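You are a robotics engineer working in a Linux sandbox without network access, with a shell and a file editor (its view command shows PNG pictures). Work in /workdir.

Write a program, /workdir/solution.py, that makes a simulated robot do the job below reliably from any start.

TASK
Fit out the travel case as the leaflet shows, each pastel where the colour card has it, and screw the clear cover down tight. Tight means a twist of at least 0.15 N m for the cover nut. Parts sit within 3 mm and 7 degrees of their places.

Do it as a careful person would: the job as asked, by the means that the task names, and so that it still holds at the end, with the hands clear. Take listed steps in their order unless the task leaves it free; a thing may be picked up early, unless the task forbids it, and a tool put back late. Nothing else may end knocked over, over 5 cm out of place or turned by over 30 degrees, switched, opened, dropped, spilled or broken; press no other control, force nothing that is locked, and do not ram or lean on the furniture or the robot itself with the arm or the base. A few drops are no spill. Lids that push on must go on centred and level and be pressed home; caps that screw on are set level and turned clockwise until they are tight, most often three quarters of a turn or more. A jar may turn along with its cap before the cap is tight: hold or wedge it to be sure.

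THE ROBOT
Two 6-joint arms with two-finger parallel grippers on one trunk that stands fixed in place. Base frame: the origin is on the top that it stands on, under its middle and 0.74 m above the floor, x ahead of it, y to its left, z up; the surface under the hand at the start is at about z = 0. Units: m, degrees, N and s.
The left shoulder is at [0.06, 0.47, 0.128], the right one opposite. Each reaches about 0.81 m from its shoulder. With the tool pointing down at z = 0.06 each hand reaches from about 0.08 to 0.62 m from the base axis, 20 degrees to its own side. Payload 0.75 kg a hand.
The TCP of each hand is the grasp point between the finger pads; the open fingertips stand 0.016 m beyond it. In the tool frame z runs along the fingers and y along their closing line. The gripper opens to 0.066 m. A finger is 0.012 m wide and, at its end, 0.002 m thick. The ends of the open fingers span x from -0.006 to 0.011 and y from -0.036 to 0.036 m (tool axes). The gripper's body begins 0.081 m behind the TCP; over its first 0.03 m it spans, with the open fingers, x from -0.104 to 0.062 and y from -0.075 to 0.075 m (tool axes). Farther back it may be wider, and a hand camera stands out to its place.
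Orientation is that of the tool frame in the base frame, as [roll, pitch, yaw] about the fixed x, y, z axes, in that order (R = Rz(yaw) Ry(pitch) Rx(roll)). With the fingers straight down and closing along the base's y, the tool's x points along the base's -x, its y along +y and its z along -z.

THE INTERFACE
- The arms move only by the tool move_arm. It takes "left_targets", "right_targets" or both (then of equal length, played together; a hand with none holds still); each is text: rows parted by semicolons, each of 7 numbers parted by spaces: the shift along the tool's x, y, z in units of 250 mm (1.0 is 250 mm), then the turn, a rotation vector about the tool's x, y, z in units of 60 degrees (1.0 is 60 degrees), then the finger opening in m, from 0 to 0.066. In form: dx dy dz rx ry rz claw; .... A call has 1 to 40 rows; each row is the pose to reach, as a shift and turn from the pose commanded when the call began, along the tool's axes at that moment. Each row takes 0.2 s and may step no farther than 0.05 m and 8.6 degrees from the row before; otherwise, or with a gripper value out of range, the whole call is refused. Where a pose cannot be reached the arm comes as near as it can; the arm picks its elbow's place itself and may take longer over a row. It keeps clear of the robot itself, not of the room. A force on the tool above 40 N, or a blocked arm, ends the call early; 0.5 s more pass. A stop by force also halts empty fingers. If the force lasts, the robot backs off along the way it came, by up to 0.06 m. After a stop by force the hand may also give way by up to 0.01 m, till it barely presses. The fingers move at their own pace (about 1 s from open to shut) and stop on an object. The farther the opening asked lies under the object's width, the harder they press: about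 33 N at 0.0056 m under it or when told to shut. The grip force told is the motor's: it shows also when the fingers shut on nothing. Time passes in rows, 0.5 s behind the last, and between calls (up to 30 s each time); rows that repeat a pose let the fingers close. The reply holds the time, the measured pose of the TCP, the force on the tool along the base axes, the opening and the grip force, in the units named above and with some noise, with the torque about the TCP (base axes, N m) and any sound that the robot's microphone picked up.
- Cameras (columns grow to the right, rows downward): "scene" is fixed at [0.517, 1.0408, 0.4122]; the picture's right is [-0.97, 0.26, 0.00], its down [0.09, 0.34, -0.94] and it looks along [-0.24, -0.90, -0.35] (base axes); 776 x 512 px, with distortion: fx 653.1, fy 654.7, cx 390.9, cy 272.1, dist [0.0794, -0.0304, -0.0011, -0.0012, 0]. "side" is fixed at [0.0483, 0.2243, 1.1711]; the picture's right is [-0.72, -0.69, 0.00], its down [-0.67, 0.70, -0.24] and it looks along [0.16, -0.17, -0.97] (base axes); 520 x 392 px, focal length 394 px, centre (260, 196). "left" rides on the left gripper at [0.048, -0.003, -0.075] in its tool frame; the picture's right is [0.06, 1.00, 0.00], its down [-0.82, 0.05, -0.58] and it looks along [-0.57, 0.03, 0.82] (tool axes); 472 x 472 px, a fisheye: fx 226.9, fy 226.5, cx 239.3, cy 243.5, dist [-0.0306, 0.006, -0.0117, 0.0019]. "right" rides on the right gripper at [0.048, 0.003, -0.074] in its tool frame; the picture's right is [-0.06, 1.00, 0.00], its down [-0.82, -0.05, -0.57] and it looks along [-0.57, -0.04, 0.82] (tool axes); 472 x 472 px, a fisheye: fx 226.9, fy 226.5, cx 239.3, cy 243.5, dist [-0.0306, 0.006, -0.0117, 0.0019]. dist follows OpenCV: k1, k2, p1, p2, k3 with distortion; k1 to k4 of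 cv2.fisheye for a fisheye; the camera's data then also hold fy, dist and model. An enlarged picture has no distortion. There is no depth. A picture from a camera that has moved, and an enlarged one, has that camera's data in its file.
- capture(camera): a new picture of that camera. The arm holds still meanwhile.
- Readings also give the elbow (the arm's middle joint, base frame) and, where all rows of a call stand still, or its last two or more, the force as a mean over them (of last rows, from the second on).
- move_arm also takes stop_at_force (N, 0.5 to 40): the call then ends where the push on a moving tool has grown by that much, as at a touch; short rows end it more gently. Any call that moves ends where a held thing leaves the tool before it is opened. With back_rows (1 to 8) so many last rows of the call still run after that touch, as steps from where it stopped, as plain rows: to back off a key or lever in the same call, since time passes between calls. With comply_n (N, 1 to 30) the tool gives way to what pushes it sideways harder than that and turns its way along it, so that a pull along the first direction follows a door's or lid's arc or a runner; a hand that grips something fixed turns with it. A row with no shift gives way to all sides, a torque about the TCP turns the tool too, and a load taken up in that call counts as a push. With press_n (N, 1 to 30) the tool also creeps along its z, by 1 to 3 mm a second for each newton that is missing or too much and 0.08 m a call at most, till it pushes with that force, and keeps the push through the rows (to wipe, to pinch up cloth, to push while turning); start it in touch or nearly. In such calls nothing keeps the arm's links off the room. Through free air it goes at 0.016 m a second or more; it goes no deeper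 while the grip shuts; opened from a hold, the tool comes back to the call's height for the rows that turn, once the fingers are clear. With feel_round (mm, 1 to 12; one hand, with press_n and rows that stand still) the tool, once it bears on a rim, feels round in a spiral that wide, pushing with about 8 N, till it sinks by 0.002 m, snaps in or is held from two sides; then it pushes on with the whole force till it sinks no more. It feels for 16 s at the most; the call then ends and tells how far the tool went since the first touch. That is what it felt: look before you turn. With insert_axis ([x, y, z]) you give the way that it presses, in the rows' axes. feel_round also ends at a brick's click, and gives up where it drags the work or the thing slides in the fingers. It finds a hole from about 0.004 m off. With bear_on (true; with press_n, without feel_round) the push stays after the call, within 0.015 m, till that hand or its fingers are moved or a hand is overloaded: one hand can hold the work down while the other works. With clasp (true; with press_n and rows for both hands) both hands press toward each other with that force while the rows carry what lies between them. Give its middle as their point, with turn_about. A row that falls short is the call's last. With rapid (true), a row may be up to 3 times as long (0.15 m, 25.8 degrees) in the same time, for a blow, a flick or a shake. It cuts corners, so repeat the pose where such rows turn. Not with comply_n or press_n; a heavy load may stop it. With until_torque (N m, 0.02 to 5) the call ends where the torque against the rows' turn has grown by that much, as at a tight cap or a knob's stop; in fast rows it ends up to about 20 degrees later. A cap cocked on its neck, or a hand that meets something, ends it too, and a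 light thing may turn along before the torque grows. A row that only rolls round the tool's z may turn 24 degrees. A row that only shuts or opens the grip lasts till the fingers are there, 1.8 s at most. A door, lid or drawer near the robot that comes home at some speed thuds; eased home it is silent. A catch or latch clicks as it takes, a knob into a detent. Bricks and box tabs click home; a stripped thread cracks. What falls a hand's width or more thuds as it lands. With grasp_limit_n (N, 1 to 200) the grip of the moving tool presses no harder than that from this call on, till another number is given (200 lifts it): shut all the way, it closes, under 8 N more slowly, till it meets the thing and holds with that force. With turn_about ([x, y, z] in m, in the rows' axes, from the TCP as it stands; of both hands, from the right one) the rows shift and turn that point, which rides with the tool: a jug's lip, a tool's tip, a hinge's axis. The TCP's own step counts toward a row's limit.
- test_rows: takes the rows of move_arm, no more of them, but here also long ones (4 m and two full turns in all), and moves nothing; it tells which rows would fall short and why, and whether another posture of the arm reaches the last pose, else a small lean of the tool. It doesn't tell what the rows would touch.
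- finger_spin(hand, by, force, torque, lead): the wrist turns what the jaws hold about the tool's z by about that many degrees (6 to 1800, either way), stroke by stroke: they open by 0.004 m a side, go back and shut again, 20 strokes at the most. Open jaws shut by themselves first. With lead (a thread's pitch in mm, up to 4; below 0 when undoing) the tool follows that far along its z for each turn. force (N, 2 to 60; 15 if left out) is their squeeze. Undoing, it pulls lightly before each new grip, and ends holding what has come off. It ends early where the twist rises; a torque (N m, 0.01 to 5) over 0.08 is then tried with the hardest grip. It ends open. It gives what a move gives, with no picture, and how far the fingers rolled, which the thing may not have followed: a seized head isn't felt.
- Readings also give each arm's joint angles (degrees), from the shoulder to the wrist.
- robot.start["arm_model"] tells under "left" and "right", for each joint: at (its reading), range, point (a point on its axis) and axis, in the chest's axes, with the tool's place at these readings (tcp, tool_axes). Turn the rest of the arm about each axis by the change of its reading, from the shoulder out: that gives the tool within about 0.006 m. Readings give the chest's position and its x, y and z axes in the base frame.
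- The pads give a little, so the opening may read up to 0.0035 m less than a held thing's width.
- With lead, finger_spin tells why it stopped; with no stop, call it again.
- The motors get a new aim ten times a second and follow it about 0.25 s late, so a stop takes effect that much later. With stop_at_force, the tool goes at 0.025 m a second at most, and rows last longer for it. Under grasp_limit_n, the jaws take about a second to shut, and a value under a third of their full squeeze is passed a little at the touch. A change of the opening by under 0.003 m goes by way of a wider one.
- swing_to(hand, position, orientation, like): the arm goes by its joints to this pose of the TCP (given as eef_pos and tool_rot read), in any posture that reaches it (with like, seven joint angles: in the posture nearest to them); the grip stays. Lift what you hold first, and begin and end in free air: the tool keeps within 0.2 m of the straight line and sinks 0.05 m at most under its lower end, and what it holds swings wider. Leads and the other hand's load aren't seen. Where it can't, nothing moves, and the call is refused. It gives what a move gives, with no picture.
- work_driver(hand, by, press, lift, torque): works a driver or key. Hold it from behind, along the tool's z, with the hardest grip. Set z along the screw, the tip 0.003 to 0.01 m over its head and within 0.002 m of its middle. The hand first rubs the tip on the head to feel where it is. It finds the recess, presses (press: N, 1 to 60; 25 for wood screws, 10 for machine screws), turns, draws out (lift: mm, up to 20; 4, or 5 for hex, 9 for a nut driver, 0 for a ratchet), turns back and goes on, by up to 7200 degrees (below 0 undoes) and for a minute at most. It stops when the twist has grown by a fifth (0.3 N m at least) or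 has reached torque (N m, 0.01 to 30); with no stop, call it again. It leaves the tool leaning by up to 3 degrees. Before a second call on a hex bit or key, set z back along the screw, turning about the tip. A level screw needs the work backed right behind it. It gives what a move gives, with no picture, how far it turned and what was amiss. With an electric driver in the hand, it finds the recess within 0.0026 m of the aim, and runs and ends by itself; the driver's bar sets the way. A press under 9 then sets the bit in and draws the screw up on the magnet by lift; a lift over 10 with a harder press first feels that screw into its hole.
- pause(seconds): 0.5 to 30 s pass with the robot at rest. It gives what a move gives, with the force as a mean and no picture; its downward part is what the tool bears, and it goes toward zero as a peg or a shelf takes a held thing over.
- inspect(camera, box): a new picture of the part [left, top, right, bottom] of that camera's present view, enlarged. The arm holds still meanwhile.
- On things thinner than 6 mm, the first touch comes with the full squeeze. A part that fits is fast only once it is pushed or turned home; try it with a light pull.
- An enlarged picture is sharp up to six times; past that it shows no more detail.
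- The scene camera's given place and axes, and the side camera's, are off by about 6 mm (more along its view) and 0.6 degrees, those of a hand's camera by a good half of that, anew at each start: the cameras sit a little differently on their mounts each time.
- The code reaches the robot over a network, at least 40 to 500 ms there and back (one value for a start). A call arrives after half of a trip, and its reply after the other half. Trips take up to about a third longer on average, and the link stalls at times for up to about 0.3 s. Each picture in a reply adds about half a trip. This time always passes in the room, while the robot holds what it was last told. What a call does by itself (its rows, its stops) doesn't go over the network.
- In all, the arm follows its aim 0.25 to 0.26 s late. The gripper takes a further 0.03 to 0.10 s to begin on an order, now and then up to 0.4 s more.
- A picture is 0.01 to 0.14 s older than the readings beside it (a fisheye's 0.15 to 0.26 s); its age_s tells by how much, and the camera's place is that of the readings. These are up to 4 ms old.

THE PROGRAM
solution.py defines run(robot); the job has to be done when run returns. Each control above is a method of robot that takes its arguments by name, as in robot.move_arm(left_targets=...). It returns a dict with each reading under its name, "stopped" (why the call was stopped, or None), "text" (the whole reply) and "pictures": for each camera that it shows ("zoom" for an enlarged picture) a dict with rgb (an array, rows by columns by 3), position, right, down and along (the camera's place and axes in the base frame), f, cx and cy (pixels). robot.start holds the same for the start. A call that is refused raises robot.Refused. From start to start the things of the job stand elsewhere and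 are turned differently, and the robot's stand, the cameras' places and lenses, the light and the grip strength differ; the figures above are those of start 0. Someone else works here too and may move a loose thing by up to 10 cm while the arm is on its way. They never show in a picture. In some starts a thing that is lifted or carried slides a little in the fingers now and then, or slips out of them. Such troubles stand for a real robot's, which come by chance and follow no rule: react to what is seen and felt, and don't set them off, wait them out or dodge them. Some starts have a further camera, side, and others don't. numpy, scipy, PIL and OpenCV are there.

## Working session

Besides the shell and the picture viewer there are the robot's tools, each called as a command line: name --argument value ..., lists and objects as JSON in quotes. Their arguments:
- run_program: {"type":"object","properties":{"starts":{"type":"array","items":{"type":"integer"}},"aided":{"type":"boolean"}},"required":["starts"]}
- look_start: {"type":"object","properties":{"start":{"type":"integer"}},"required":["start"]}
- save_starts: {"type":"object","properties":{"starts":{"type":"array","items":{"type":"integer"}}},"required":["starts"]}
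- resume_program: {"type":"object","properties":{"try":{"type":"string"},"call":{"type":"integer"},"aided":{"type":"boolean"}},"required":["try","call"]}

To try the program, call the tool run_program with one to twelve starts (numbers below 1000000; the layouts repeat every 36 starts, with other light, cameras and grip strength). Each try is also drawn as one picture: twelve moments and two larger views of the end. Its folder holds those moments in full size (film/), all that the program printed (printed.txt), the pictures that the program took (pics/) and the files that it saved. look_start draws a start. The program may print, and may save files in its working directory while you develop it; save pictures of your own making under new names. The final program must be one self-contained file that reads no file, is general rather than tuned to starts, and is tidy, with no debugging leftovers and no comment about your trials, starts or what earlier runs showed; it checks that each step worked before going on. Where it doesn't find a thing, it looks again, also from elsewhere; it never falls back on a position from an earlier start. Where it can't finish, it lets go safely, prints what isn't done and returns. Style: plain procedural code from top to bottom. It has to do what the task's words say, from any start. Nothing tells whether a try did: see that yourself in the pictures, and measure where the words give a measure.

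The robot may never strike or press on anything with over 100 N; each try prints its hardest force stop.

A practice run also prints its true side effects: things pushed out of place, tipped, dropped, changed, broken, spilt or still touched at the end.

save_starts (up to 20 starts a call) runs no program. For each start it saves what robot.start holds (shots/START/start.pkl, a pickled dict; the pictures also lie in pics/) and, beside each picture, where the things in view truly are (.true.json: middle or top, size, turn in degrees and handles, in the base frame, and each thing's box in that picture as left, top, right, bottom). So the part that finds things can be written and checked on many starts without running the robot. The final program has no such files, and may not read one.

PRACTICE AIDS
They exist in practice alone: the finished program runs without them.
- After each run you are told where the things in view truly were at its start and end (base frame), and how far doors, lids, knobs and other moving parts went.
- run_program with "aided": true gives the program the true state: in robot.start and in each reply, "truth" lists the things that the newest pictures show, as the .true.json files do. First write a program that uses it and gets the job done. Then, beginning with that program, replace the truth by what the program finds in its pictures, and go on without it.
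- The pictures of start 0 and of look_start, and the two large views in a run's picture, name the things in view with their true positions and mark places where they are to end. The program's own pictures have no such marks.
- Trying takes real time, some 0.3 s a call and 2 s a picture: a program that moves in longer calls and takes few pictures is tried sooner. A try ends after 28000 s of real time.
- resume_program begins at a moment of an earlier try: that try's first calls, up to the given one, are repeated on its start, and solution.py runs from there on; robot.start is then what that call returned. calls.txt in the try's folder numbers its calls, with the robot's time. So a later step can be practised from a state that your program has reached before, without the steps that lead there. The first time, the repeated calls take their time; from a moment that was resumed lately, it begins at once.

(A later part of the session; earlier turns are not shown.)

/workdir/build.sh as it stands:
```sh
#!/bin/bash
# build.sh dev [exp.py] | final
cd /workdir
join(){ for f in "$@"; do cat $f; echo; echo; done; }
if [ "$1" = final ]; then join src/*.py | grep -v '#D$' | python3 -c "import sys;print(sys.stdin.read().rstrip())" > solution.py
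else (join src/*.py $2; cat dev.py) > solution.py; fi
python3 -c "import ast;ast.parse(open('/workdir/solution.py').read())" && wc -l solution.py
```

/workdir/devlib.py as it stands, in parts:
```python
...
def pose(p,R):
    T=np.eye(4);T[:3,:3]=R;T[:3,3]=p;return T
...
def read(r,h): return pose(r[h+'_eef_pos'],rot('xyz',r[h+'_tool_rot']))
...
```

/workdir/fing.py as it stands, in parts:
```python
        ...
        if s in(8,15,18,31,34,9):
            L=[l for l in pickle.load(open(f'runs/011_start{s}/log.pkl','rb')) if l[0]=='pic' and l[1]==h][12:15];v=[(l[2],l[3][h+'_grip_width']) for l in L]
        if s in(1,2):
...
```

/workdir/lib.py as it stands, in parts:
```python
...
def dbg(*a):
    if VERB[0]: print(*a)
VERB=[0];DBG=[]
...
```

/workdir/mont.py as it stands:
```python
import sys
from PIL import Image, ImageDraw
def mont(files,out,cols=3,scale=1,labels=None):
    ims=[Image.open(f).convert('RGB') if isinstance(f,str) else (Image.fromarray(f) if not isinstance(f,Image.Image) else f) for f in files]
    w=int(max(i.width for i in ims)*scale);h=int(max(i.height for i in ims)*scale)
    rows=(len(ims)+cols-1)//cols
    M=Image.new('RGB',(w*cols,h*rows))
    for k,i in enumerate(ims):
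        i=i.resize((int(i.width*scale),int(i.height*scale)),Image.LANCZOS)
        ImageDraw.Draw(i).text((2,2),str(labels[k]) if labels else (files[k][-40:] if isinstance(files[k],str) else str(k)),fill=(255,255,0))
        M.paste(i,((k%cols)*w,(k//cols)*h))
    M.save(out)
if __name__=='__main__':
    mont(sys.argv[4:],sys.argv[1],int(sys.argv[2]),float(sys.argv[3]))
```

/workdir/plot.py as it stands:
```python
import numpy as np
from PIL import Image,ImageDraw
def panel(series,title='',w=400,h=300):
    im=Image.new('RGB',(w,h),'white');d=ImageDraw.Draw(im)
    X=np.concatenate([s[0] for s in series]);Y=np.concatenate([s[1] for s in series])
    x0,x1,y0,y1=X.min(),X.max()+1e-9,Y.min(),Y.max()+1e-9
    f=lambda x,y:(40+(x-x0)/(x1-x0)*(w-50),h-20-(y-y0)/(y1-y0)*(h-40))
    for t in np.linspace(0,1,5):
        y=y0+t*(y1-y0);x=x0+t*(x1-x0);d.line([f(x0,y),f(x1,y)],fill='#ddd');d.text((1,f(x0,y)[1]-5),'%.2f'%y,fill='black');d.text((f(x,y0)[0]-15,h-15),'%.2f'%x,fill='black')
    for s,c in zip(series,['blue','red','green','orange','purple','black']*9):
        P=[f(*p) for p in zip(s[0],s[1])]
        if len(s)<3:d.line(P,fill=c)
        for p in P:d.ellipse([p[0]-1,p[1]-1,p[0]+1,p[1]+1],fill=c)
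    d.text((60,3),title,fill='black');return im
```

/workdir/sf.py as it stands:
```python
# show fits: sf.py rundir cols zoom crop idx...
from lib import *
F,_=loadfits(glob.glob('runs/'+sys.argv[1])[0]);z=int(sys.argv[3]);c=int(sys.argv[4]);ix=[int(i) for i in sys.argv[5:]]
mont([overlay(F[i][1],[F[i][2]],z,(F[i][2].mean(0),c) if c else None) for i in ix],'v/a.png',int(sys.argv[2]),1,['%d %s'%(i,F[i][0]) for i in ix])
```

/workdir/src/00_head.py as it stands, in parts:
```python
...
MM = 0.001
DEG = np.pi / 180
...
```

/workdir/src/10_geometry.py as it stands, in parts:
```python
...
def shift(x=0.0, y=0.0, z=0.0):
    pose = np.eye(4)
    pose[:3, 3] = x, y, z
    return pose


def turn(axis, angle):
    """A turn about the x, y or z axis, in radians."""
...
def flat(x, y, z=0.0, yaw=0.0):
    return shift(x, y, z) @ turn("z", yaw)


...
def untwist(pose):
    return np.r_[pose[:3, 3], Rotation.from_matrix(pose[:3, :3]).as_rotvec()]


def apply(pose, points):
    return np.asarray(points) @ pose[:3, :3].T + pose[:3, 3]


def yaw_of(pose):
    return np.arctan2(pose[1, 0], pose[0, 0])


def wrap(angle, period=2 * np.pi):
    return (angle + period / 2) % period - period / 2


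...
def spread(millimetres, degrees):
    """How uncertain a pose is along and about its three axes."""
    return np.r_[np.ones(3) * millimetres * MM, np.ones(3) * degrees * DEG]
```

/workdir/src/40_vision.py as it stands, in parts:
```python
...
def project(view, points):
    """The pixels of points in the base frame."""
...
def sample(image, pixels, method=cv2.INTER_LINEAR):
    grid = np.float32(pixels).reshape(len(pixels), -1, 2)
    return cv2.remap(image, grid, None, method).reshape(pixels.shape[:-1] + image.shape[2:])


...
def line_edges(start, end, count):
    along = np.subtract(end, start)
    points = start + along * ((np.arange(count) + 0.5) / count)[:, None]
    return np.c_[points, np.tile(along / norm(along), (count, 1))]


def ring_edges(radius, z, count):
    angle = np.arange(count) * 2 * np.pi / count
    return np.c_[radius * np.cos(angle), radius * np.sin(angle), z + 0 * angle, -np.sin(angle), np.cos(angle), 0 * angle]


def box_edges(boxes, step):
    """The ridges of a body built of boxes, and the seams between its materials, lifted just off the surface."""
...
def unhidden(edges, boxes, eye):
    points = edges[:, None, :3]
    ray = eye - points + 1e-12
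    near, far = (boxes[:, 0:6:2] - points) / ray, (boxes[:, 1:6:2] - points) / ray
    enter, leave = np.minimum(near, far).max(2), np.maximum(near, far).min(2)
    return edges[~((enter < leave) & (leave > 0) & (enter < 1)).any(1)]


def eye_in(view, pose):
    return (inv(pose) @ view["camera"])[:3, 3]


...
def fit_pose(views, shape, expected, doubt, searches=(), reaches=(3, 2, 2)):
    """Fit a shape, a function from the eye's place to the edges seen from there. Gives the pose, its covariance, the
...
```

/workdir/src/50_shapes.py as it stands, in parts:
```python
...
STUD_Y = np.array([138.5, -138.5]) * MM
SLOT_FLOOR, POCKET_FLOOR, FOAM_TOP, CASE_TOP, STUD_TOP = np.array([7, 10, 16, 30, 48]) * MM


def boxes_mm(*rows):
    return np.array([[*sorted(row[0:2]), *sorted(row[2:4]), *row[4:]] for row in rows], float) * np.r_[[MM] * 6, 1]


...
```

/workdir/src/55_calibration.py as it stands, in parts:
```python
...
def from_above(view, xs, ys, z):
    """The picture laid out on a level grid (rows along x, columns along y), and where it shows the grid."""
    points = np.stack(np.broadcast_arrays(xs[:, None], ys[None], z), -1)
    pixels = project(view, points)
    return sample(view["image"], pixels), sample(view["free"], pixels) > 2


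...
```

View /workdir/v/a.png

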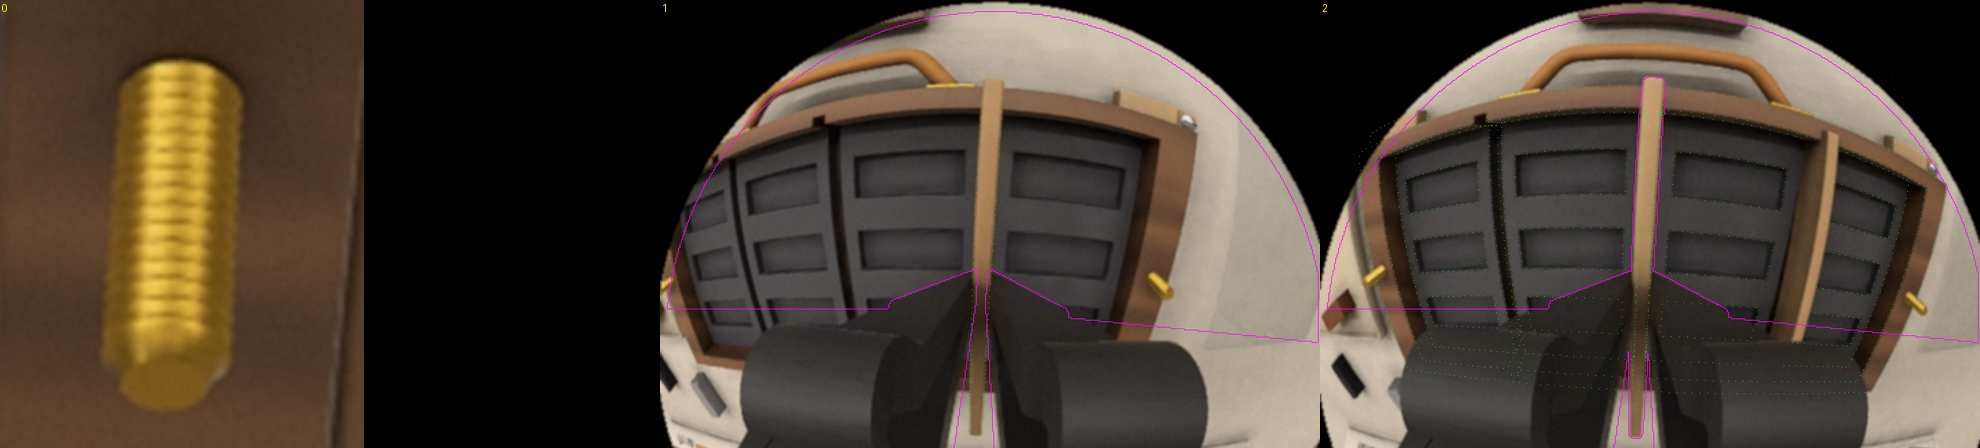

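```bash
cd /workdir
python3 - <<'E'
s=open('src/50_shapes.py').read()
s=s.replace('[7, 10, 16, 30, 48]','[7, 10, 16, 30, 47]')
s=s.replace('''

def boxes_mm''','''
TRAY_FLOOR, RACK_FLOOR = 4 * MM, 4 * MM
SIZE = {kind: np.array(size) * MM for kind, size in {
    "pastel": (45, 17, 17), "divider": (126, 5, 22.6), "nut": (23, 23, 14.5), "knob": (22, 22, 22),
    "cover": (295, 137, 3), "tray": (212, 248, 12), "rack": (70, 88, 12)}.items()}


def boxes_mm''',1)
s+='''

def solid(kind):
    length, width, height = SIZE[kind] / MM
    return boxes_mm((-length / 2, length / 2, -width / 2, width / 2, 0, height, 1))


def block_shape(kind, step):
    edges = box_edges(solid(kind), step)
    return lambda eye: unhidden(edges, solid(kind), eye)


def round_shape(kind, foot, hole=None):
    """An upright cylinder whose side begins at the height of its foot."""
    radius, top = SIZE[kind][0] / 2, SIZE[kind][2]

    def edges(eye):
        low = ring_edges(radius, foot, 40)
        parts = [ring_edges(radius, top, 40), low[low[:, :2] @ eye[:2] > radius ** 2]]
        if norm(eye[:2]) > 2 * radius:
            for angle in np.arctan2(eye[1], eye[0]) + np.arccos(radius / norm(eye[:2])) * np.array([1, -1]):
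                parts.append(line_edges(*apply(turn("z", angle), [[radius, 0, foot], [radius, 0, top]]), 4))
        return np.concatenate(parts + ([ring_edges(hole, top, 14)] if hole else []))

    return edges


SHAPE = {"pastel": block_shape("pastel", 2.5 * MM), "divider": block_shape("divider", 2 * MM),
         "cover": block_shape("cover", 3 * MM), "nut": round_shape("nut", 4.5 * MM, 3.3 * MM), "knob": round_shape("knob", 3 * MM)}
'''
open('src/50_shapes.py','w').write(s)
E
cat > src/60_find.py <<'E'
# ---------------------------------------------------------------- finding the things

CELL = 2 * MM
TABLE_X, TABLE_Y = np.arange(-0.1, 0.72, CELL), np.arange(-0.62, 0.72, CELL)


def mosaic(views, xs, ys, z):
    """The views blended into one of logarithmic colours on a level grid, and where they show it."""
    images, weights = [], []
    for view in views:
        image, seen = from_above(view, xs, ys, z)
        eye = view["camera"][:3, 3]
        images.append(np.log(image + 20))
        weights.append(np.float32(seen * (eye[2] / ((xs[:, None] - eye[0]) ** 2 + (ys - eye[1]) ** 2 + eye[2] ** 2)) ** 3))
    total = sum(weights)
    for _ in range(3):
        blend = sum(image * (weight / (total + 1e-9))[..., None] for image, weight in zip(images, weights))
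        for image, weight in zip(images, weights):
            shared = (weight > 0.05 * total) & (weight < 0.7 * total)
            if shared.any():
                image += np.median((blend - image)[shared], 0)
    return blend, total > 0


def bar_mean(image, yaw, middle, half):
    """The mean of a grid image over a bar that lies at this offset from each cell, in axes turned by yaw."""
    span = int((norm(middle) + norm(half)) / CELL) + 2
    cells = np.stack(np.meshgrid(*[np.arange(-span, span + 1) * CELL] * 2, [0], indexing="ij"), -1)[:, :, 0]
    kernel = np.clip(0.5 - (abs(apply(turn("z", -yaw), cells)[..., :2] - middle) - half) / CELL, 0, 1).prod(2)
    return cv2.filter2D(image, -1, np.float32(kernel / kernel.sum()))


def patches(image, usable, xs, ys, kind, most):
    """Poses at which an even patch as large as the thing's top stands out on all four sides, the clearest first."""
    half = SIZE[kind][:2] / 2
    yaws = np.arange(0, 180, 15) * DEG if half[0] > half[1] else [0, 45 * DEG]
    scores = []
    for yaw in yaws:
        core = half - 2.5 * MM if half[0] > half[1] else 0.7 * half
        inner = bar_mean(image, yaw, (0, 0), core)
        uneven = np.sqrt(abs(bar_mean((image ** 2).sum(2), yaw, (0, 0), core) - (inner ** 2).sum(2)))
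        sides = [norm(inner - bar_mean(image, yaw, side * (half + 3 * MM), np.where(side, 2 * MM, core)), axis=2)
                 for side in np.array([[1, 0], [-1, 0], [0, 1], [0, -1]])]
        scores.append((np.min(sides, 0) + 0.3 * np.mean(sides, 0)) / (uneven + 0.25))
    best = np.max(scores, 0) * usable
    rows, columns = np.nonzero((best == ndimage.maximum_filter(best, 11)) & (best > 0.2))
    order = np.argsort(-best[rows, columns])[:most]
    return [(best[i, j], flat(xs[i], ys[j], 0, yaws[np.argmax([score[i, j] for score in scores])])) for i, j in zip(rows[order], columns[order])]


def nearest_views(views, pose, count):
    """The nearest views that show all around the pose."""
    points = apply(pose, ring_edges(15 * MM, 10 * MM, 8)[:, :3])
    showing = [view for view in views if (sample(view["free"], project(view, points)) > 2).all()]
    return sorted(showing, key=lambda view: norm(eye_in(view, pose)))[:count]


def tint(view, pose, kind):
    """The colour of a thing's top as a share of that of the table around it."""
    length, width, height = SIZE[kind]
    top = ring_edges(1, height, 16)[:, :3] * [0.33 * length, 0.28 * width, 1]
    around = project(view, np.concatenate([ring_edges(radius, 0, 40)[:, :3] for radius in (0.04, 0.06, 0.08)]) + pose[:3, 3])
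    ground = sample(view["image"], around)[sample(view["free"], around) > 2]
    return np.median(sample(view["image"], project(view, apply(pose, top))), 0), np.percentile(ground, 70, axis=0)
E
cat > t3.py <<'E'
from lib import *
W=pickle.load(open('W.pkl','rb'))
for s in (9,15,18,34,8,31):
    V=W[s]['views'];V=V[:6]+V[12:18];t=time.time()
    tr=pickle.load(open(f'runs/011_start{s}/log.pkl','rb'))[0][1]['truth']
    im,ok=mosaic(V,TABLE_X,TABLE_Y,.018);ok=ndimage.binary_erosion(ok,iterations=8)
    P=np.stack(np.broadcast_arrays(TABLE_X[:,None],TABLE_Y[None],0.),-1);c=apply(inv(W[s]['case']),P)
    ok&=~((abs(c[...,0])<.085)&(abs(c[...,1])<.163))&~((abs(c[...,0]+.14)<.06)&(abs(c[...,1])<.063))&(P[...,0]<.53)
    print('==',s)
    for kind,n in(('pastel',22),('nut',24),('knob',24)):
      o=[]
      for k,(sc,T) in enumerate(patches(im,ok,TABLE_X,TABLE_Y,kind,n)):
        nv=nearest_views(V,T,2)
        if not nv: continue
        f=fit_pose(nv,SHAPE[kind],T@shift(z=.002*(kind=='pastel')),spread([3,3,2],[.1,.1,8]),(5,));T=f['pose']
        m=min(tr,key=lambda t:norm(t['centre'][:2]-T[:2,3]));d=norm(m['centre'][:2]-T[:2,3]);a,b=tint(nv[0],T,kind)
        nm=m['name'].split()[0] if d<.02 else '--'
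        if kind=='pastel' or f['share']>.55:o.append('%s %.1f/%.2f z%.0f'%(nm,sc,f['share'],T[2,3]*1e3)+(' %s'%(a/b) if f['share']>.55 and(kind=='pastel' or nm in('--','clear')) else ''))
      print(kind,'; '.join(o))
    print(time.time()-t)
E
python3 t3.py
```

```text
== 9
pastel blue 3.1/0.85 z1 [0.28 0.43 0.92]; -- 3.1/0.18 z2; black 3.0/0.74 z-1 [0.24 0.24 0.26]; -- 3.0/0.00 z2; -- 3.0/0.00 z2; -- 3.0/0.05 z2; -- 2.9/0.15 z2; -- 2.9/0.11 z2; -- 2.9/0.00 z2; -- 2.9/0.09 z2; -- 2.9/0.10 z2; -- 2.9/0.01 z2; -- 2.9/0.01 z2; -- 2.8/0.10 z2; -- 2.8/0.17 z2; -- 2.6/0.31 z1; -- 2.6/0.04 z5; -- 2.4/0.49 z2; -- 2.3/0.10 z1; -- 2.3/0.22 z2; -- 2.3/0.60 z4 [0.37 0.38 0.38]; -- 2.3/0.50 z2
nut clear 2.7/0.62 z5 [0.57 0.45 0.38]; -- 2.1/0.57 z0 [0.63 0.59 0.55]; -- 1.9/0.88 z-0 [0.75 0.6  0.23]; -- 1.4/0.60 z1 [0.38 0.38 0.37]
knob clear 2.7/0.68 z0 [0.57 0.45 0.39]; -- 2.1/0.55 z-1 [0.7  0.71 0.75]; -- 1.9/0.66 z-7 [0.75 0.6  0.23]; red 1.5/0.62 z-1; -- 1.4/0.55 z-1 [0.45 0.34 0.23]
9.921534061431885
== 15
pastel -- 3.0/0.18 z2; -- 3.0/0.14 z3; -- 3.0/0.20 z2; -- 3.0/0.02 z2; -- 3.0/0.03 z2; -- 3.0/0.14 z2; -- 3.0/0.07 z2; -- 2.9/0.02 z2; black 2.9/0.84 z-2 [0.26 0.25 0.26]; -- 2.9/0.19 z2; -- 2.9/0.36 z3; -- 2.9/0.04 z2; -- 2.6/0.39 z-3; -- 2.5/0.43 z2; -- 2.5/0.73 z6 [0.26 0.26 0.29]; blue 2.5/0.91 z1 [0.31 0.47 0.94]; -- 2.4/0.58 z2 [0.25 0.26 0.28]; -- 2.4/0.50 z1; -- 2.3/0.40 z2; -- 2.3/0.41 z1; -- 2.3/0.41 z4; -- 2.3/0.40 z5
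nut clear 2.8/0.62 z3 [0.56 0.42 0.35]
knob clear 2.8/0.74 z1 [0.55 0.42 0.35]; -- 1.4/0.64 z-0 [0.22 0.21 0.21]; -- 1.3/0.57 z2 [0.27 0.27 0.29]
7.041242837905884
== 18
pastel black 2.9/0.64 z-0 [0.26 0.23 0.24]; -- 2.8/0.12 z2; -- 2.8/0.07 z2; -- 2.8/0.05 z2; -- 2.8/0.09 z2; -- 2.8/0.40 z2; -- 2.8/0.03 z2; -- 2.7/0.35 z2; -- 2.7/0.33 z2; -- 2.7/0.38 z2; -- 2.7/0.34 z2; -- 2.7/0.40 z2; -- 2.7/0.16 z3; -- 2.5/0.42 z1; -- 2.4/0.58 z-3 [0.23 0.26 0.27]; -- 2.4/0.51 z2; blue 2.2/0.76 z0 [0.27 0.43 0.96]; -- 2.2/0.24 z1; -- 2.2/0.46 z3; -- 2.2/0.40 z4; -- 2.2/0.39 z4; -- 2.1/0.33 z-3
nut clear 2.5/0.66 z4 [0.54 0.43 0.36]; -- 1.7/0.87 z-0 [0.88 0.71 0.25]; -- 1.5/0.58 z1 [0.49 0.49 0.5 ]
knob clear 2.4/0.79 z-0 [0.54 0.43 0.36]; -- 1.7/0.56 z-6 [0.88 0.71 0.26]; -- 1.5/0.58 z1 [1.01 1.02 1.06]
6.864519357681274
== 34
pastel -- 2.8/0.11 z2; -- 2.8/0.09 z2; -- 2.8/0.08 z2; -- 2.8/0.12 z2; -- 2.8/0.17 z2; -- 2.8/0.09 z2; -- 2.8/0.22 z2; -- 2.8/0.06 z2; -- 2.7/0.01 z2; black 2.6/0.57 z3 [0.22 0.22 0.25]; -- 2.5/0.34 z1; -- 2.4/0.13 z2; -- 2.3/0.37 z2; -- 2.3/0.23 z-1; red 2.3/0.66 z-0 [0.89 0.24 0.28]; -- 2.3/0.46 z2; -- 2.3/0.32 z5; -- 2.3/0.46 z4; -- 2.2/0.26 z2; -- 2.2/0.22 z2; yellow 2.1/0.84 z3 [1.12 1.03 0.26]; -- 2.1/0.30 z-0
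nut clear 2.1/0.67 z6 [0.61 0.51 0.47]; -- 1.5/0.65 z3 [0.6  0.54 0.48]
knob clear 2.0/0.70 z1 [0.61 0.51 0.47]
5.602024555206299
== 8
pastel black 3.0/0.71 z-1 [0.25 0.23 0.24]; -- 2.9/0.07 z2; -- 2.9/0.19 z2; -- 2.9/0.27 z2; -- 2.9/0.20 z2; -- 2.8/0.21 z2; -- 2.8/0.18 z2; -- 2.8/0.21 z2; -- 2.8/0.16 z3; -- 2.8/0.17 z2; -- 2.7/0.56 z-3 [0.24 0.24 0.25]; -- 2.6/0.23 z2; -- 2.5/0.36 z1; blue 2.4/0.97 z-0 [0.25 0.41 0.93]; -- 2.4/0.37 z2; -- 2.3/0.21 z2; -- 2.3/0.45 z2; -- 2.2/0.30 z4; -- 2.2/0.50 z2; -- 2.2/0.11 z2; -- 2.2/0.38 z-4; -- 2.2/0.30 z-2
nut clear 3.0/0.65 z3 [0.55 0.43 0.35]
knob clear 3.1/0.68 z-0 [0.55 0.42 0.35]; -- 1.4/0.60 z-6 [1.07 0.98 0.45]
5.7964136600494385
== 31
pastel -- 3.0/0.04 z2; -- 3.0/0.11 z2; -- 3.0/0.13 z2; -- 3.0/0.06 z2; black 3.0/0.60 z-0 [0.24 0.24 0.25]; -- 3.0/0.13 z2; -- 2.9/0.08 z2; -- 2.9/0.31 z2; -- 2.9/0.37 z2; -- 2.9/0.09 z2; -- 2.9/0.41 z2; -- 2.8/0.40 z3; -- 2.8/0.44 z2; -- 2.8/0.47 z3; -- 2.7/0.33 z3; -- 2.6/0.53 z5; white 2.6/0.69 z1 [1.02 1.11 1.27]; -- 2.4/0.29 z-2; -- 2.3/0.57 z5 [0.17 0.17 0.2 ]; -- 2.3/0.42 z2; -- 2.3/0.32 z4; -- 2.3/0.63 z2 [0.23 0.24 0.24]
nut clear 2.6/0.62 z4 [0.61 0.49 0.44]; -- 1.5/0.57 z0 [0.14 0.14 0.16]; -- 1.5/0.55 z2 [0.44 0.43 0.43]
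knob clear 2.6/0.68 z-0 [0.61 0.49 0.44]; -- 2.0/0.62 z1 [0.23 0.25 0.31]; -- 1.7/0.62 z0 [0.8  0.81 0.81]; -- 1.6/0.56 z0 [0.54 0.39 0.24]; -- 1.5/0.59 z-1 [0.21 0.22 0.23]
6.0600268840789795
```

```bash
cd /workdir && cat > t4.py <<'E'
from lib import *
W=pickle.load(open('W.pkl','rb'));I=[]
for s in (15,18):
    V=W[s]['views'];V=V[:6]+V[12:18]
    im,ok=mosaic(V,TABLE_X,TABLE_Y,.018);ok=ndimage.binary_erosion(ok,iterations=8)
    a=np.uint8((np.exp(im)-20).clip(0,255))
    for sc,T in patches(im,ok,TABLE_X,TABLE_Y,'pastel',150):
        cv2.putText(a,'%.1f'%sc,(int((T[1,3]+.62)/CELL),int((T[0,3]+.1)/CELL)),0,.3,(255,0,0))
    I.append(a)
mont(I,'v/a.png',2,1.4)
E
python3 t4.py
```

```text
(no output)
```

View /workdir/v/a.png

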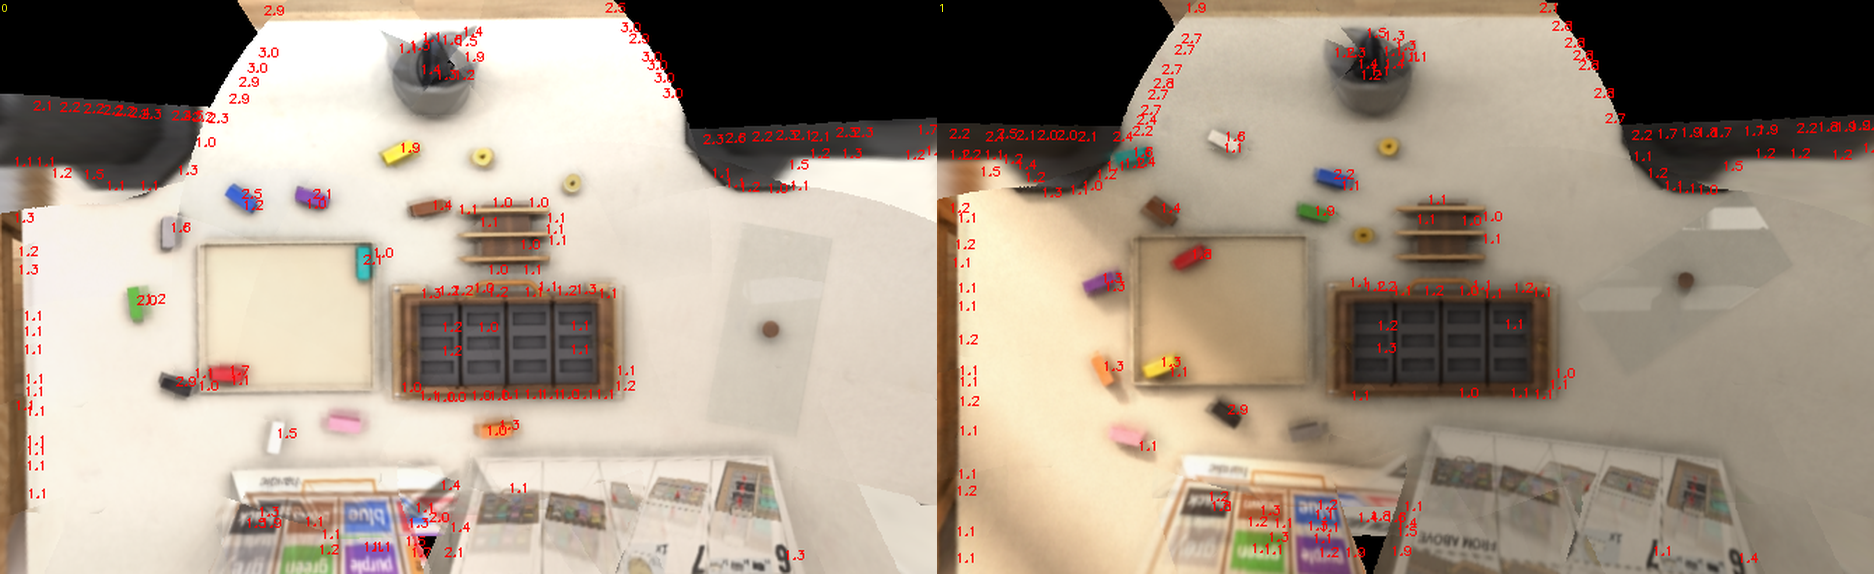

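```bash
cd /workdir && cat > t4.py <<'E'
from lib import *
W=pickle.load(open('W.pkl','rb'));I=[]
def sheet(views,pose,us,vs,blur):
    P=apply(pose,np.stack(np.broadcast_arrays(0.,us[None],vs[:,None]),-1));A=[];M=[]
    for v in views:
        px=project(v,P);e=eye_in(v,pose);face=-e[0]/np.sqrt(e[0]**2+(us[None]-e[1])**2+(vs[:,None]-e[2])**2)
        A.append(sample(v['image'],px));M.append((sample(v['free'],px)>3)&(face>.45))
    return np.array(A),np.array(M)
def agree(A,M,b):
    L=np.log(A[...,1]+20);M=np.float32(M);g=lambda s:ndimage.gaussian_filter(L*M,(0,s,s))/(ndimage.gaussian_filter(M,(0,s,s))+1e-6)
    H=(g(b)-g(b*3))*M;n=M.sum(0)
    return (H.sum(0)**2-(H**2).sum(0)),((n-1)*(H**2).sum(0))
for s in (15,18,9):
    V=W[s]['views'];V=V[:6]+V[12:18]
    for y,hw,ht in((.25,.2,.28),(-.17,.13,.19)):
        us,vs=np.arange(-hw,hw,.003),np.arange(0.01,ht,.003)
        po=lambda x:flat(x[0]*.01,y,0,x[1]*5*DEG)@turn('y',x[2]*5*DEG)
        def sc(x,b): a,c=agree(*sheet(V,po(x),us,vs,0),b);return -a.sum()/c.sum()
        x=min([(d,w,6) for d in np.arange(46,62,1.5) for w in(-2,0,2)],key=lambda x:sc(x,2))
        for b in(2,.7):r=minimize(sc,x,(b,),method='Nelder-Mead',options=dict(initial_simplex=x+np.vstack([np.zeros(3),np.eye(3)])*b/2,xatol=.02,fatol=1));x=r.x
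        print(s,x*[10,5,5],r.fun)
        A,M=sheet(V,po(x),np.arange(.3,-.3,-.001),np.arange(.34,-.02,-.001),0);a=np.uint8((A*M[...,None]).sum(0)/(M.sum(0)[...,None]+1e-6));a[40::50,::10]=(255,0,0);a[::10,::50]=(255,0,0);I.append(a)
mont(I[::2]+I[1::2],'v/a.png',3)
E
time python3 t4.py
```

```text
15 [553.08   0.77  29.59] -0.883337676525116
15 [569.74   0.58  30.78] -0.8915203809738159
18 [526.01  -6.55  29.94] -0.8646324276924133
18 [556.53  -4.03  30.14] -0.9220128655433655
9 [503.9   -2.01  29.88] -0.950524628162384
9 [544.12   3.67  29.94] -0.8538552522659302
real	0m17.064s
user	0m16.517s
sys	0m0.865s
```

View /workdir/v/a.png

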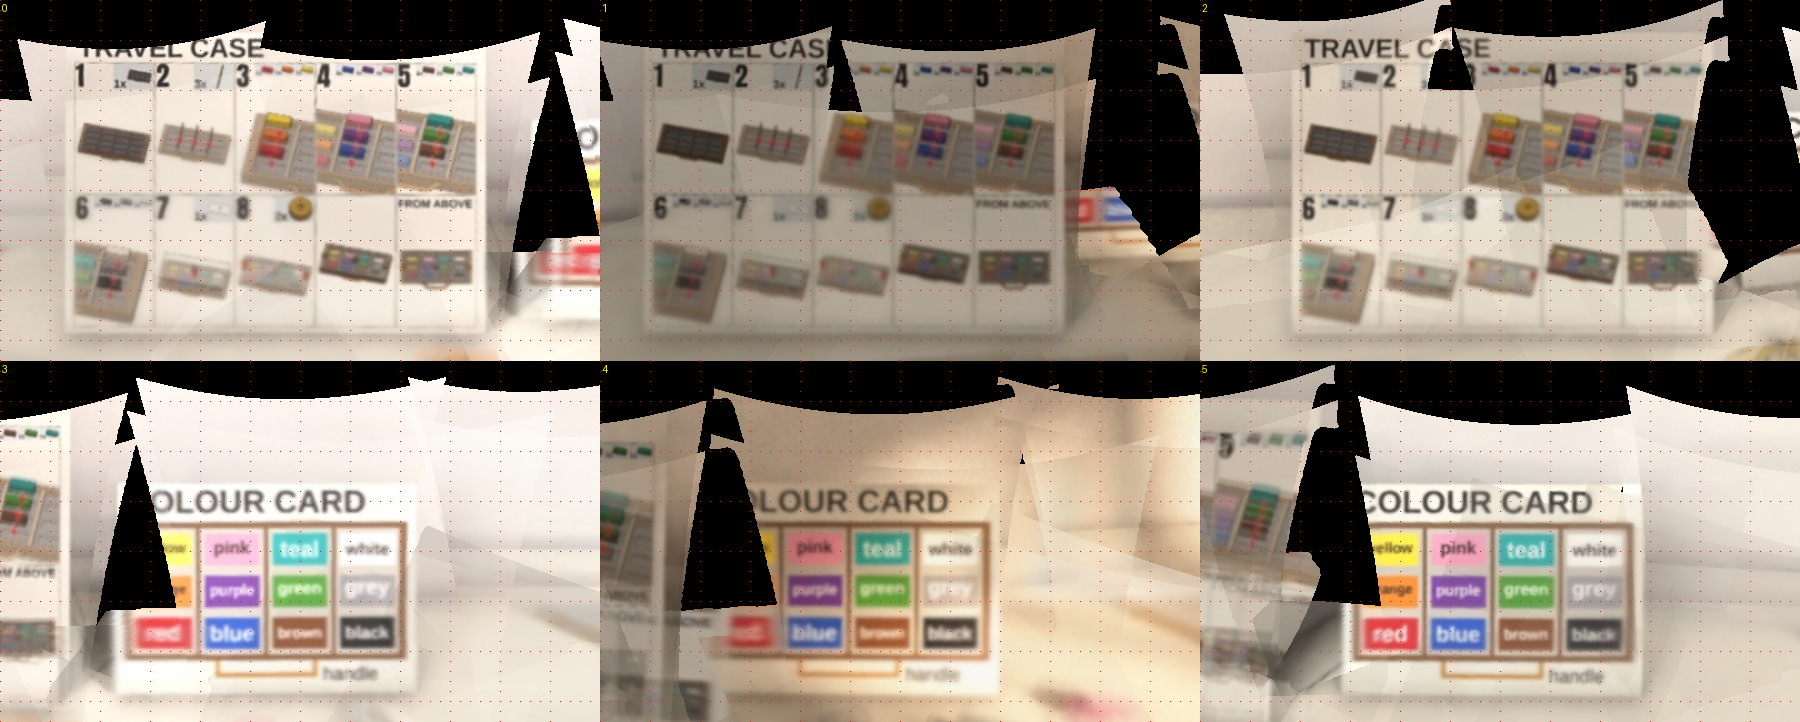

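```bash
cd /workdir && python3 - <<'E'
s=open('src/60_find.py').read()
s=s.replace('''    return blend, total > 0
''','''    blend[total == 0] = np.median(blend[total > 0], 0) if total.any() else 0
    return blend, ndimage.binary_erosion(total > 0, iterations=3)
''')
s=s.replace('''        sides = [norm(inner - bar_mean(image, yaw, side * (half + 3 * MM), np.where(side, 2 * MM, core)), axis=2)
                 for side in np.array([[1, 0], [-1, 0], [0, 1], [0, -1]])]
        scores.append((np.min(sides, 0) + 0.3 * np.mean(sides, 0)) / (uneven + 0.25))''','''        steps = [inner - bar_mean(image, yaw, side * (half + 3 * MM), np.where(side, 2 * MM, core)) for side in SIDES]
        usual = sum(steps) / (norm(sum(steps), axis=2)[..., None] + 1e-6)
        scores.append(np.min([(step * usual).sum(2) for step in steps], 0) / (uneven + 0.25))''')
s=s.replace('''

def mosaic''','''
SIDES = np.array([[1, 0], [-1, 0], [0, 1], [0, -1]])


def grid(xs, ys, z=0.0):
    return np.stack(np.broadcast_arrays(xs[:, None], ys[None], z), -1)


def mosaic''',1).replace('CELL)\n\nSIDES','CELL)\nSIDES')
s=s.replace('np.stack(np.meshgrid(*[np.arange(-span, span + 1) * CELL] * 2, [0], indexing="ij"), -1)[:, :, 0]','grid(*[np.arange(-span, span + 1) * CELL] * 2)')
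s+='''

def outside(pose, half, points):
    """How far points lie outside a box about this pose; negative within."""
    excess = abs(apply(inv(pose), points)) - half
    return norm(np.maximum(excess, 0), axis=-1) + np.minimum(excess.max(-1), 0)


def board_prints(views, pose, ups, acrosses):
    """What each view shows on a grid in the plane of a board, and where it shows that well."""
    points = apply(pose, grid(ups, acrosses))
    images, seen = [], []
    for view in views:
        pixels, ray = project(view, points), view["camera"][:3, 3] - points
        images.append(sample(view["image"], pixels))
        seen.append((sample(view["free"], pixels) > 3) & (ray @ pose[:3, 2] > 0.5 * norm(ray, axis=2)))
    return np.array(images), np.float32(seen)


def find_board(views, y, width, height):
    """The leaning board near y, as the plane on which the views agree about the print. Its pose is at the middle of
    its foot, with x up the board and z out of its face."""
    step = 3 * MM

    def plane(values):
        return flat(values[0] / 100, y, 0, values[1] * 5 * DEG) @ turn("y", -60 * DEG)

    def agreement(values, blur, reach):
        images, seen = board_prints(views, plane(values), np.arange(0.02, height, step), np.arange(-reach, reach, step))
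        fine, coarse = (ndimage.gaussian_filter(np.log(images[..., 2] + 20) * seen, (0, size, size))
                        / (ndimage.gaussian_filter(seen, (0, size, size)) + 1e-6) for size in (blur, 3 * blur))
        detail = (fine - coarse) * seen
        return detail.sum(0) ** 2 - (detail ** 2).sum(0), (detail ** 2).sum(0), seen.sum(0)

    def cost(values, blur):
        shared, energy, count = agreement(values, blur, 0.45 * width)
        return -shared.sum() / ((energy * (count - 1)).sum() + 1e-6)

    views = sorted(views, key=lambda view: abs(view["camera"][1, 3] - y) + 0.3 * abs(view["camera"][1, 2]))[:5]
    values = min(itertools.product(np.arange(44, 66, 1.5), range(-4, 5, 2)), key=lambda values: cost(values, 2))
    for blur in (2, 0.7):
        simplex = values + np.eye(3, 2) * blur / 2
        values = minimize(cost, values, (blur,), "Nelder-Mead", options={"initial_simplex": simplex, "xatol": 0.05, "fatol": 1}).x
    shared, _, count = agreement(values, 0.7, width)
    printed = np.clip(np.maximum(shared / (count * (count - 1) + 1e-6), 0).mean(0), 0, 0.003)
    window = np.convolve(np.ones(round((width - 0.02) / step)), np.ones(5))
    dbg("board", values, cost(values, 0.7))  #D
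    return plane(values) @ shift(y=np.convolve(printed, window, "same").argmax() * step - width)


def read_card(views, card):
    """The colours on the card, bay by bay from the left and in each bay from the handle's side."""
    def colour(up, across, tall, wide):
        images, seen = board_prints(views, card, np.linspace(up - tall, up + tall, 12) * MM, np.linspace(across - wide, across + wide, 20) * MM)
        return np.median(images[seen > 0], 0)

    views = sorted(views, key=lambda view: -board_prints([view], card, np.linspace(0.04, 0.18, 9), np.linspace(-0.14, 0.14, 15))[1].mean() / norm(eye_in(view, card)) ** 0.3)[:1]
    return [(colour(up, across, 13, 22), colour(16, across, 4, 22)) for across in (100.5, 33.5, -33.5, -100.5) for up in (67.5, 109.5, 151.5)]


def open_table(world, points):
    """Which points lie where no fixture stands."""
    fixtures = [(world["case"], (0.082, 0.161, 1)), (world["case"] @ shift(-0.08), (0.022, 0.055, 1))]
    fixtures += [(flat(*pose[:2, 3], 0, yaw_of(pose)) @ shift(0.2), (0.2, width / 2, 1)) for pose, width, _ in world["boards"]]
    fixtures += [(world["rack"], (0.035, 0.044, 1))] if "rack" in world else []
    free = [outside(pose, half, points) > 3 * MM for pose, half in fixtures]
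    free += [norm(points[..., :2] - arm["shoulder"][:2], axis=-1) > 0.11 for arm in world["arms"]]
    return np.all(free, 0) & (norm(points[..., :2], axis=-1) > 0.05)


def find_rack(world, views):
    image, usable = mosaic(views, TABLE_X, TABLE_Y, 12 * MM)
    boxes = np.r_[solid("rack"), boxes_mm(*[(-63, 63, y - 2.5, y + 2.5, 4, 26.6, 2) for y in (-34, 0, 34)])]
    edges = box_edges(boxes, 3 * MM)
    fits = [fit_pose(nearest_views(views, pose, 3), lambda eye: unhidden(edges, boxes, eye), pose @ turn("z", yaw), spread([5, 5, 0.5], [0.1, 0.1, 6]), (10, 4))
            for _, pose in patches(image, usable & open_table(world, grid(TABLE_X, TABLE_Y)), TABLE_X, TABLE_Y, "rack", 3)
            for yaw in (0, np.pi / 2) if nearest_views(views, pose, 1)]
    dbg("rack", [round(fit["share"], 2) for fit in fits])  #D
    return level(max(fits, key=lambda fit: fit["share"])["pose"], 0)


def find_tray(world, views):
    image, usable = mosaic(views, TABLE_X, TABLE_Y, 10 * MM)
    usable &= open_table(world, grid(TABLE_X, TABLE_Y))
    slopes = np.stack(np.gradient(image.mean(2)), -1) * usable[..., None]
    half, found = SIZE["tray"][:2] / 2 - 1.5 * MM, []
    for yaw in np.arange(-20, 21, 2) * DEG:
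        across = np.minimum(abs(slopes @ np.float32(turn("z", yaw)[:2, :2])), 0.03)
        score = np.prod([bar_mean(across[..., abs(side[1])].copy(), yaw, side * half, np.where(side, 3 * MM, half)) for side in SIDES], 0)
        i, j = np.unravel_index(score.argmax(), score.shape)
        found.append((score[i, j], flat(TABLE_X[i], TABLE_Y[j], 0, yaw)))
    return max(found, key=lambda entry: entry[0])[1]


def cover_around(views, knob):
    """The cover's pose about its knob: the turn at which its outline is a step to a darker tint."""
    outline = box_edges(solid("cover"), 4 * MM)
    outline = outline[outline[:, 2] < MM, :3]
    outward = np.sign(outline) * (abs(outline) > SIZE["cover"] / 2) * 3 * MM
    poses = [flat(*knob[:3, 3], yaw) for yaw in np.arange(0, 180, 0.5) * DEG]
    score = 0
    for view in views:
        pixels = [project(view, np.array([apply(pose, outline + side * outward + [0, 0, 1.5 * MM]) for pose in poses])) for side in (1, -1)]
        seen = np.all([sample(view["free"], part) > 2 for part in pixels], 0)
        outer, inner = (np.log(sample(view["image"], part)[..., 0] + 5) for part in pixels)
        score = score + (seen * np.interp(outer - inner, (-0.3, -0.06, 0.06, 0.2, 0.4), (0, -1, 1, 1, 0))).sum(1)
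    dbg("cover score", score.max(), np.sort(score)[-30])  #D
    return poses[score.argmax()]
'''
open('src/60_find.py','w').write(s)
s=open('src/10_geometry.py').read()
s=s.replace('def wrap','''def level(pose, z):
    return flat(pose[0, 3], pose[1, 3], z, yaw_of(pose))


def wrap''')
open('src/10_geometry.py','w').write(s)
E
cat > t3.py <<'E'
from lib import *
W=pickle.load(open('W.pkl','rb'));VERB[0]=1;CO=[];I=[]
for s in (9,15,18,34,8,31):
    w=W[s];V=w['views'];V=V[:6]+V[12:18];t=time.time()
    tr=pickle.load(open(f'runs/011_start{s}/log.pkl','rb'))[0][1]['truth']
    print('==',s)
    w['boards']=[(find_board(V,y,a,b),a,b) for y,a,b in((.25,.42,.305),(-.17,.297,.217))]
    CO+=[('card',n,a,b) for n,(a,b) in zip('red orange yellow blue purple pink brown green teal black grey white'.split(),read_card(V,w['boards'][1][0]))]
    w['rack']=find_rack(w,V);w['tray']=find_tray(w,V);print(untwist(inv(w['case'])@w['rack'])*U,untwist(inv(w['case'])@w['tray'])*U,time.time()-t)
    for B,a,b in w['boards']:
        A,M=board_prints(V,B,np.arange(.25,0,-.002),np.linspace(a/2+.02,-a/2-.02,230));a_=np.uint8((A*M[...,None]).sum(0)/(M.sum(0)[...,None]+1e-6));k=int(230*.02/(a+.04));a_[::3,[k,-k-1]]=(255,0,0);I.append(a_)
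    im,ok=mosaic(V,TABLE_X,TABLE_Y,.018);ok&=open_table(w,grid(TABLE_X,TABLE_Y))
    for kind,n in(('pastel',20),('nut',20),('knob',20)):
      o=[]
      for k,(sc,T) in enumerate(patches(im,ok,TABLE_X,TABLE_Y,kind,n)):
        nv=nearest_views(V,T,2)
        if not nv: continue
        f=fit_pose(nv,SHAPE[kind],T@shift(z=.004*(outside(w['tray'],SIZE['tray']/2,T[:3,3])<0)),spread([3,3,1],[.1,.1,8]),(5,));T=f['pose']
        m=min(tr,key=lambda t:norm(t['centre'][:2]-T[:2,3]));d=norm(m['centre'][:2]-T[:2,3]);a,b=tint(nv[0],T,kind)
        nm=m['name'].split()[0] if d<.02 else '--'
        if kind=='pastel' or f['share']>.55:o.append('%s %.1f/%.2f'%(nm,sc,f['share']))
        if kind=='pastel' and d<.009 and 'stick' in m['name']:CO.append((kind,nm,a,b))
        if kind=='nut' and f['share']>.7:CO.append((kind,kind,a,b))
        if kind=='knob' and nm=='clear':
            CO.append((kind,kind,a,b));T=cover_around(nearest_views(V,T,3),T);f=fit_pose(nearest_views(V,T,3),SHAPE['cover'],T,spread(1,[.2,.2,1]));o.append('COVER %.1f %.1f %s %.2f'%(yaw_of(T)/DEG,yaw_of(f['pose'])/DEG,m['yaw'],f['share']))
      print(kind,'; '.join(o))
pickle.dump(CO,open('CO.pkl','wb'));mont(I,'v/a.png',6,1.3)
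E
python3 t3.py
```

```text
== 9
board [50.34 -0.41] -0.963079
board [54.37  0.65] -0.9523734
rack [np.float32(0.31), np.float32(0.41), np.float32(0.22), np.float32(0.26), np.float32(0.28), np.float32(0.33)]
[-233.81 -688.93    0.      0.      0.    139.68] [ -38.62 -320.96    0.      0.      0.      0.86] 8.998828649520874
pastel blue 2.4/0.84; black 2.2/0.74; red 1.4/0.96; yellow 1.3/0.90; -- 1.0/0.54; teal 1.0/0.90; orange 0.9/0.87; brown 0.9/0.90; white 0.8/0.76; green 0.8/0.80; purple 0.8/0.93; white 0.8/0.57; pink 0.8/0.45; -- 0.8/0.39; -- 0.7/0.46; -- 0.7/0.37; -- 0.7/0.33; clear 0.7/0.50; -- 0.7/0.56; case 0.6/0.33
nut -- 1.4/0.87; -- 1.3/0.59; -- 0.8/0.81
cover score 327.6925861040752 96.50881934165957
knob clear 2.0/0.68; COVER 6.5 7.0 -172.0 0.72; blue 1.0/0.57
== 15
board [55.28  0.26] -0.9418748
board [57.04  0.07] -0.8878575
rack [np.float32(0.44), np.float32(0.42), np.float32(0.31), np.float32(0.17), np.float32(0.24), np.float32(0.21)]
[-301.95  597.2     0.      0.      0.     34.81] [ -34.79 -317.13    0.      0.      0.     -0.67] 8.35416293144226
pastel black 2.2/0.84; blue 1.7/0.90; teal 1.5/0.83; green 1.4/0.79; yellow 1.2/0.81; white 1.1/0.89; purple 1.0/0.87; brown 1.0/0.74; -- 1.0/0.60; red 1.0/0.85; orange 1.0/0.85; -- 1.0/0.40; -- 0.9/0.37; -- 0.9/0.42; -- 0.8/0.37; -- 0.7/0.38; -- 0.7/0.41; -- 0.7/0.38; pink 0.7/0.49; -- 0.7/0.51
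nut clear 2.1/0.62
cover score 347.07795063654584 129.35505263010663
knob clear 2.1/0.70; COVER 169.5 169.5 169.0 0.85
== 18
board [52.61 -1.28] -0.9373787
board [55.7  -0.89] -0.94805247
rack [np.float32(0.33), np.float32(0.38), np.float32(0.4), np.float32(0.36), np.float32(0.37), np.float32(0.26)]
[-287.64  550.55    0.      0.      0.     66.6 ] [ -42.36 -305.86    0.      0.      0.     -0.  ] 8.292423248291016
pastel black 2.1/0.63; green 1.4/0.66; red 1.3/0.73; blue 1.3/0.76; -- 1.1/0.30; white 1.1/0.92; teal 1.0/0.73; brown 0.9/0.93; -- 0.9/0.43; white 0.8/0.55; -- 0.8/0.34; yellow 0.7/0.57; -- 0.7/0.27; -- 0.7/0.35; -- 0.7/0.31; case 0.6/0.32; -- 0.6/0.41
nut -- 1.3/0.86; -- 0.8/0.85; -- 0.7/0.59
cover score 364.8987499078115 143.39417199293777
knob clear 1.8/0.79; COVER 123.0 123.1 -57.0 0.75; -- 0.7/0.59; teal 0.7/0.59
== 34
board [49.59  0.03] -0.9615274
board [50.39 -0.07] -0.95166516
rack [np.float32(0.27), np.float32(0.24), np.float32(0.22), np.float32(0.22), np.float32(0.34), np.float32(0.34)]
[-247.64  583.56    0.      0.      0.     49.16] [ -39.38 -320.6     0.      0.      0.     -0.19] 5.231630802154541
pastel black 1.8/0.59; red 1.7/0.66; yellow 1.6/0.85; brown 1.5/0.77; white 1.4/0.71; -- 1.2/0.32; teal 1.2/0.70; blue 1.1/0.60; green 1.1/0.89; orange 1.1/0.80; -- 1.0/0.41; grey 1.0/0.36; purple 1.0/0.70; -- 0.9/0.52; -- 0.8/0.40; -- 0.8/0.42; -- 0.8/0.39; -- 0.7/0.44; -- 0.7/0.49; -- 0.7/0.41
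nut 
cover score 390.6413365999858 117.8993917703629
knob clear 1.5/0.69; COVER 98.5 98.5 98.0 0.82
== 8
board [55.11  0.71] -0.93122447
board [55.95 -0.37] -0.95620996
rack [np.float32(0.26), np.float32(0.24), np.float32(0.3), np.float32(0.31), np.float32(0.25), np.float32(0.25)]
[-111.69  -79.69    0.      0.      0.    125.85] [ -42.41 -304.89    0.      0.      0.      0.02] 6.017496109008789
pastel black 2.0/0.71; blue 1.7/0.97; green 1.5/0.83; white 1.4/0.70; red 1.4/0.86; -- 1.3/0.38; -- 1.2/0.48; teal 1.1/0.87; purple 1.1/0.94; yellow 1.0/0.82; brown 1.0/0.82; orange 0.9/0.81; -- 0.8/0.54; -- 0.8/0.45; -- 0.7/0.23; -- 0.7/0.38; -- 0.7/0.58; -- 0.7/0.59; white 0.7/0.54
nut clear 2.3/0.62; -- 1.0/0.86; -- 0.8/0.63; -- 0.7/0.81
cover score 381.6133047739665 133.55701708793646
knob clear 2.3/0.67; COVER 114.0 114.1 114.0 0.70; -- 0.9/0.60
== 31
board [49.74  0.36] -0.9369976
board [50.7   2.65] -0.948127
rack [np.float32(0.24), np.float32(0.23), np.float32(0.24), np.float32(0.41), np.float32(0.31), np.float32(0.32)]
[-257.41 -772.17    0.      0.      0.    122.8 ] [ -49.98 -310.16    0.      0.      0.      2.46] 9.313947200775146
pastel black 2.1/0.60; white 1.9/0.70; -- 1.5/0.55; blue 1.3/0.66; -- 1.3/0.34; teal 1.3/0.90; purple 1.2/0.85; brown 1.1/0.76; red 1.0/0.90; orange 1.0/0.86; yellow 1.0/0.84; -- 1.0/0.26; pink 0.9/0.43; green 0.8/0.80; white 0.7/0.63; -- 0.7/0.45; -- 0.7/0.41; -- 0.7/0.50; case 0.7/0.54; -- 0.7/0.35
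nut -- 0.8/0.57
cover score 349.03526965777087 111.11487921079004
knob clear 1.9/0.65; COVER 103.5 103.4 104.0 0.75
numpy/_core/fromnumeric.py:3860: RuntimeWarning: Mean of empty slice.
  return _methods._mean(a, axis=axis, dtype=dtype,
numpy/_core/_methods.py:136: RuntimeWarning: invalid value encountered in divide
  ret = um.true_divide(
```

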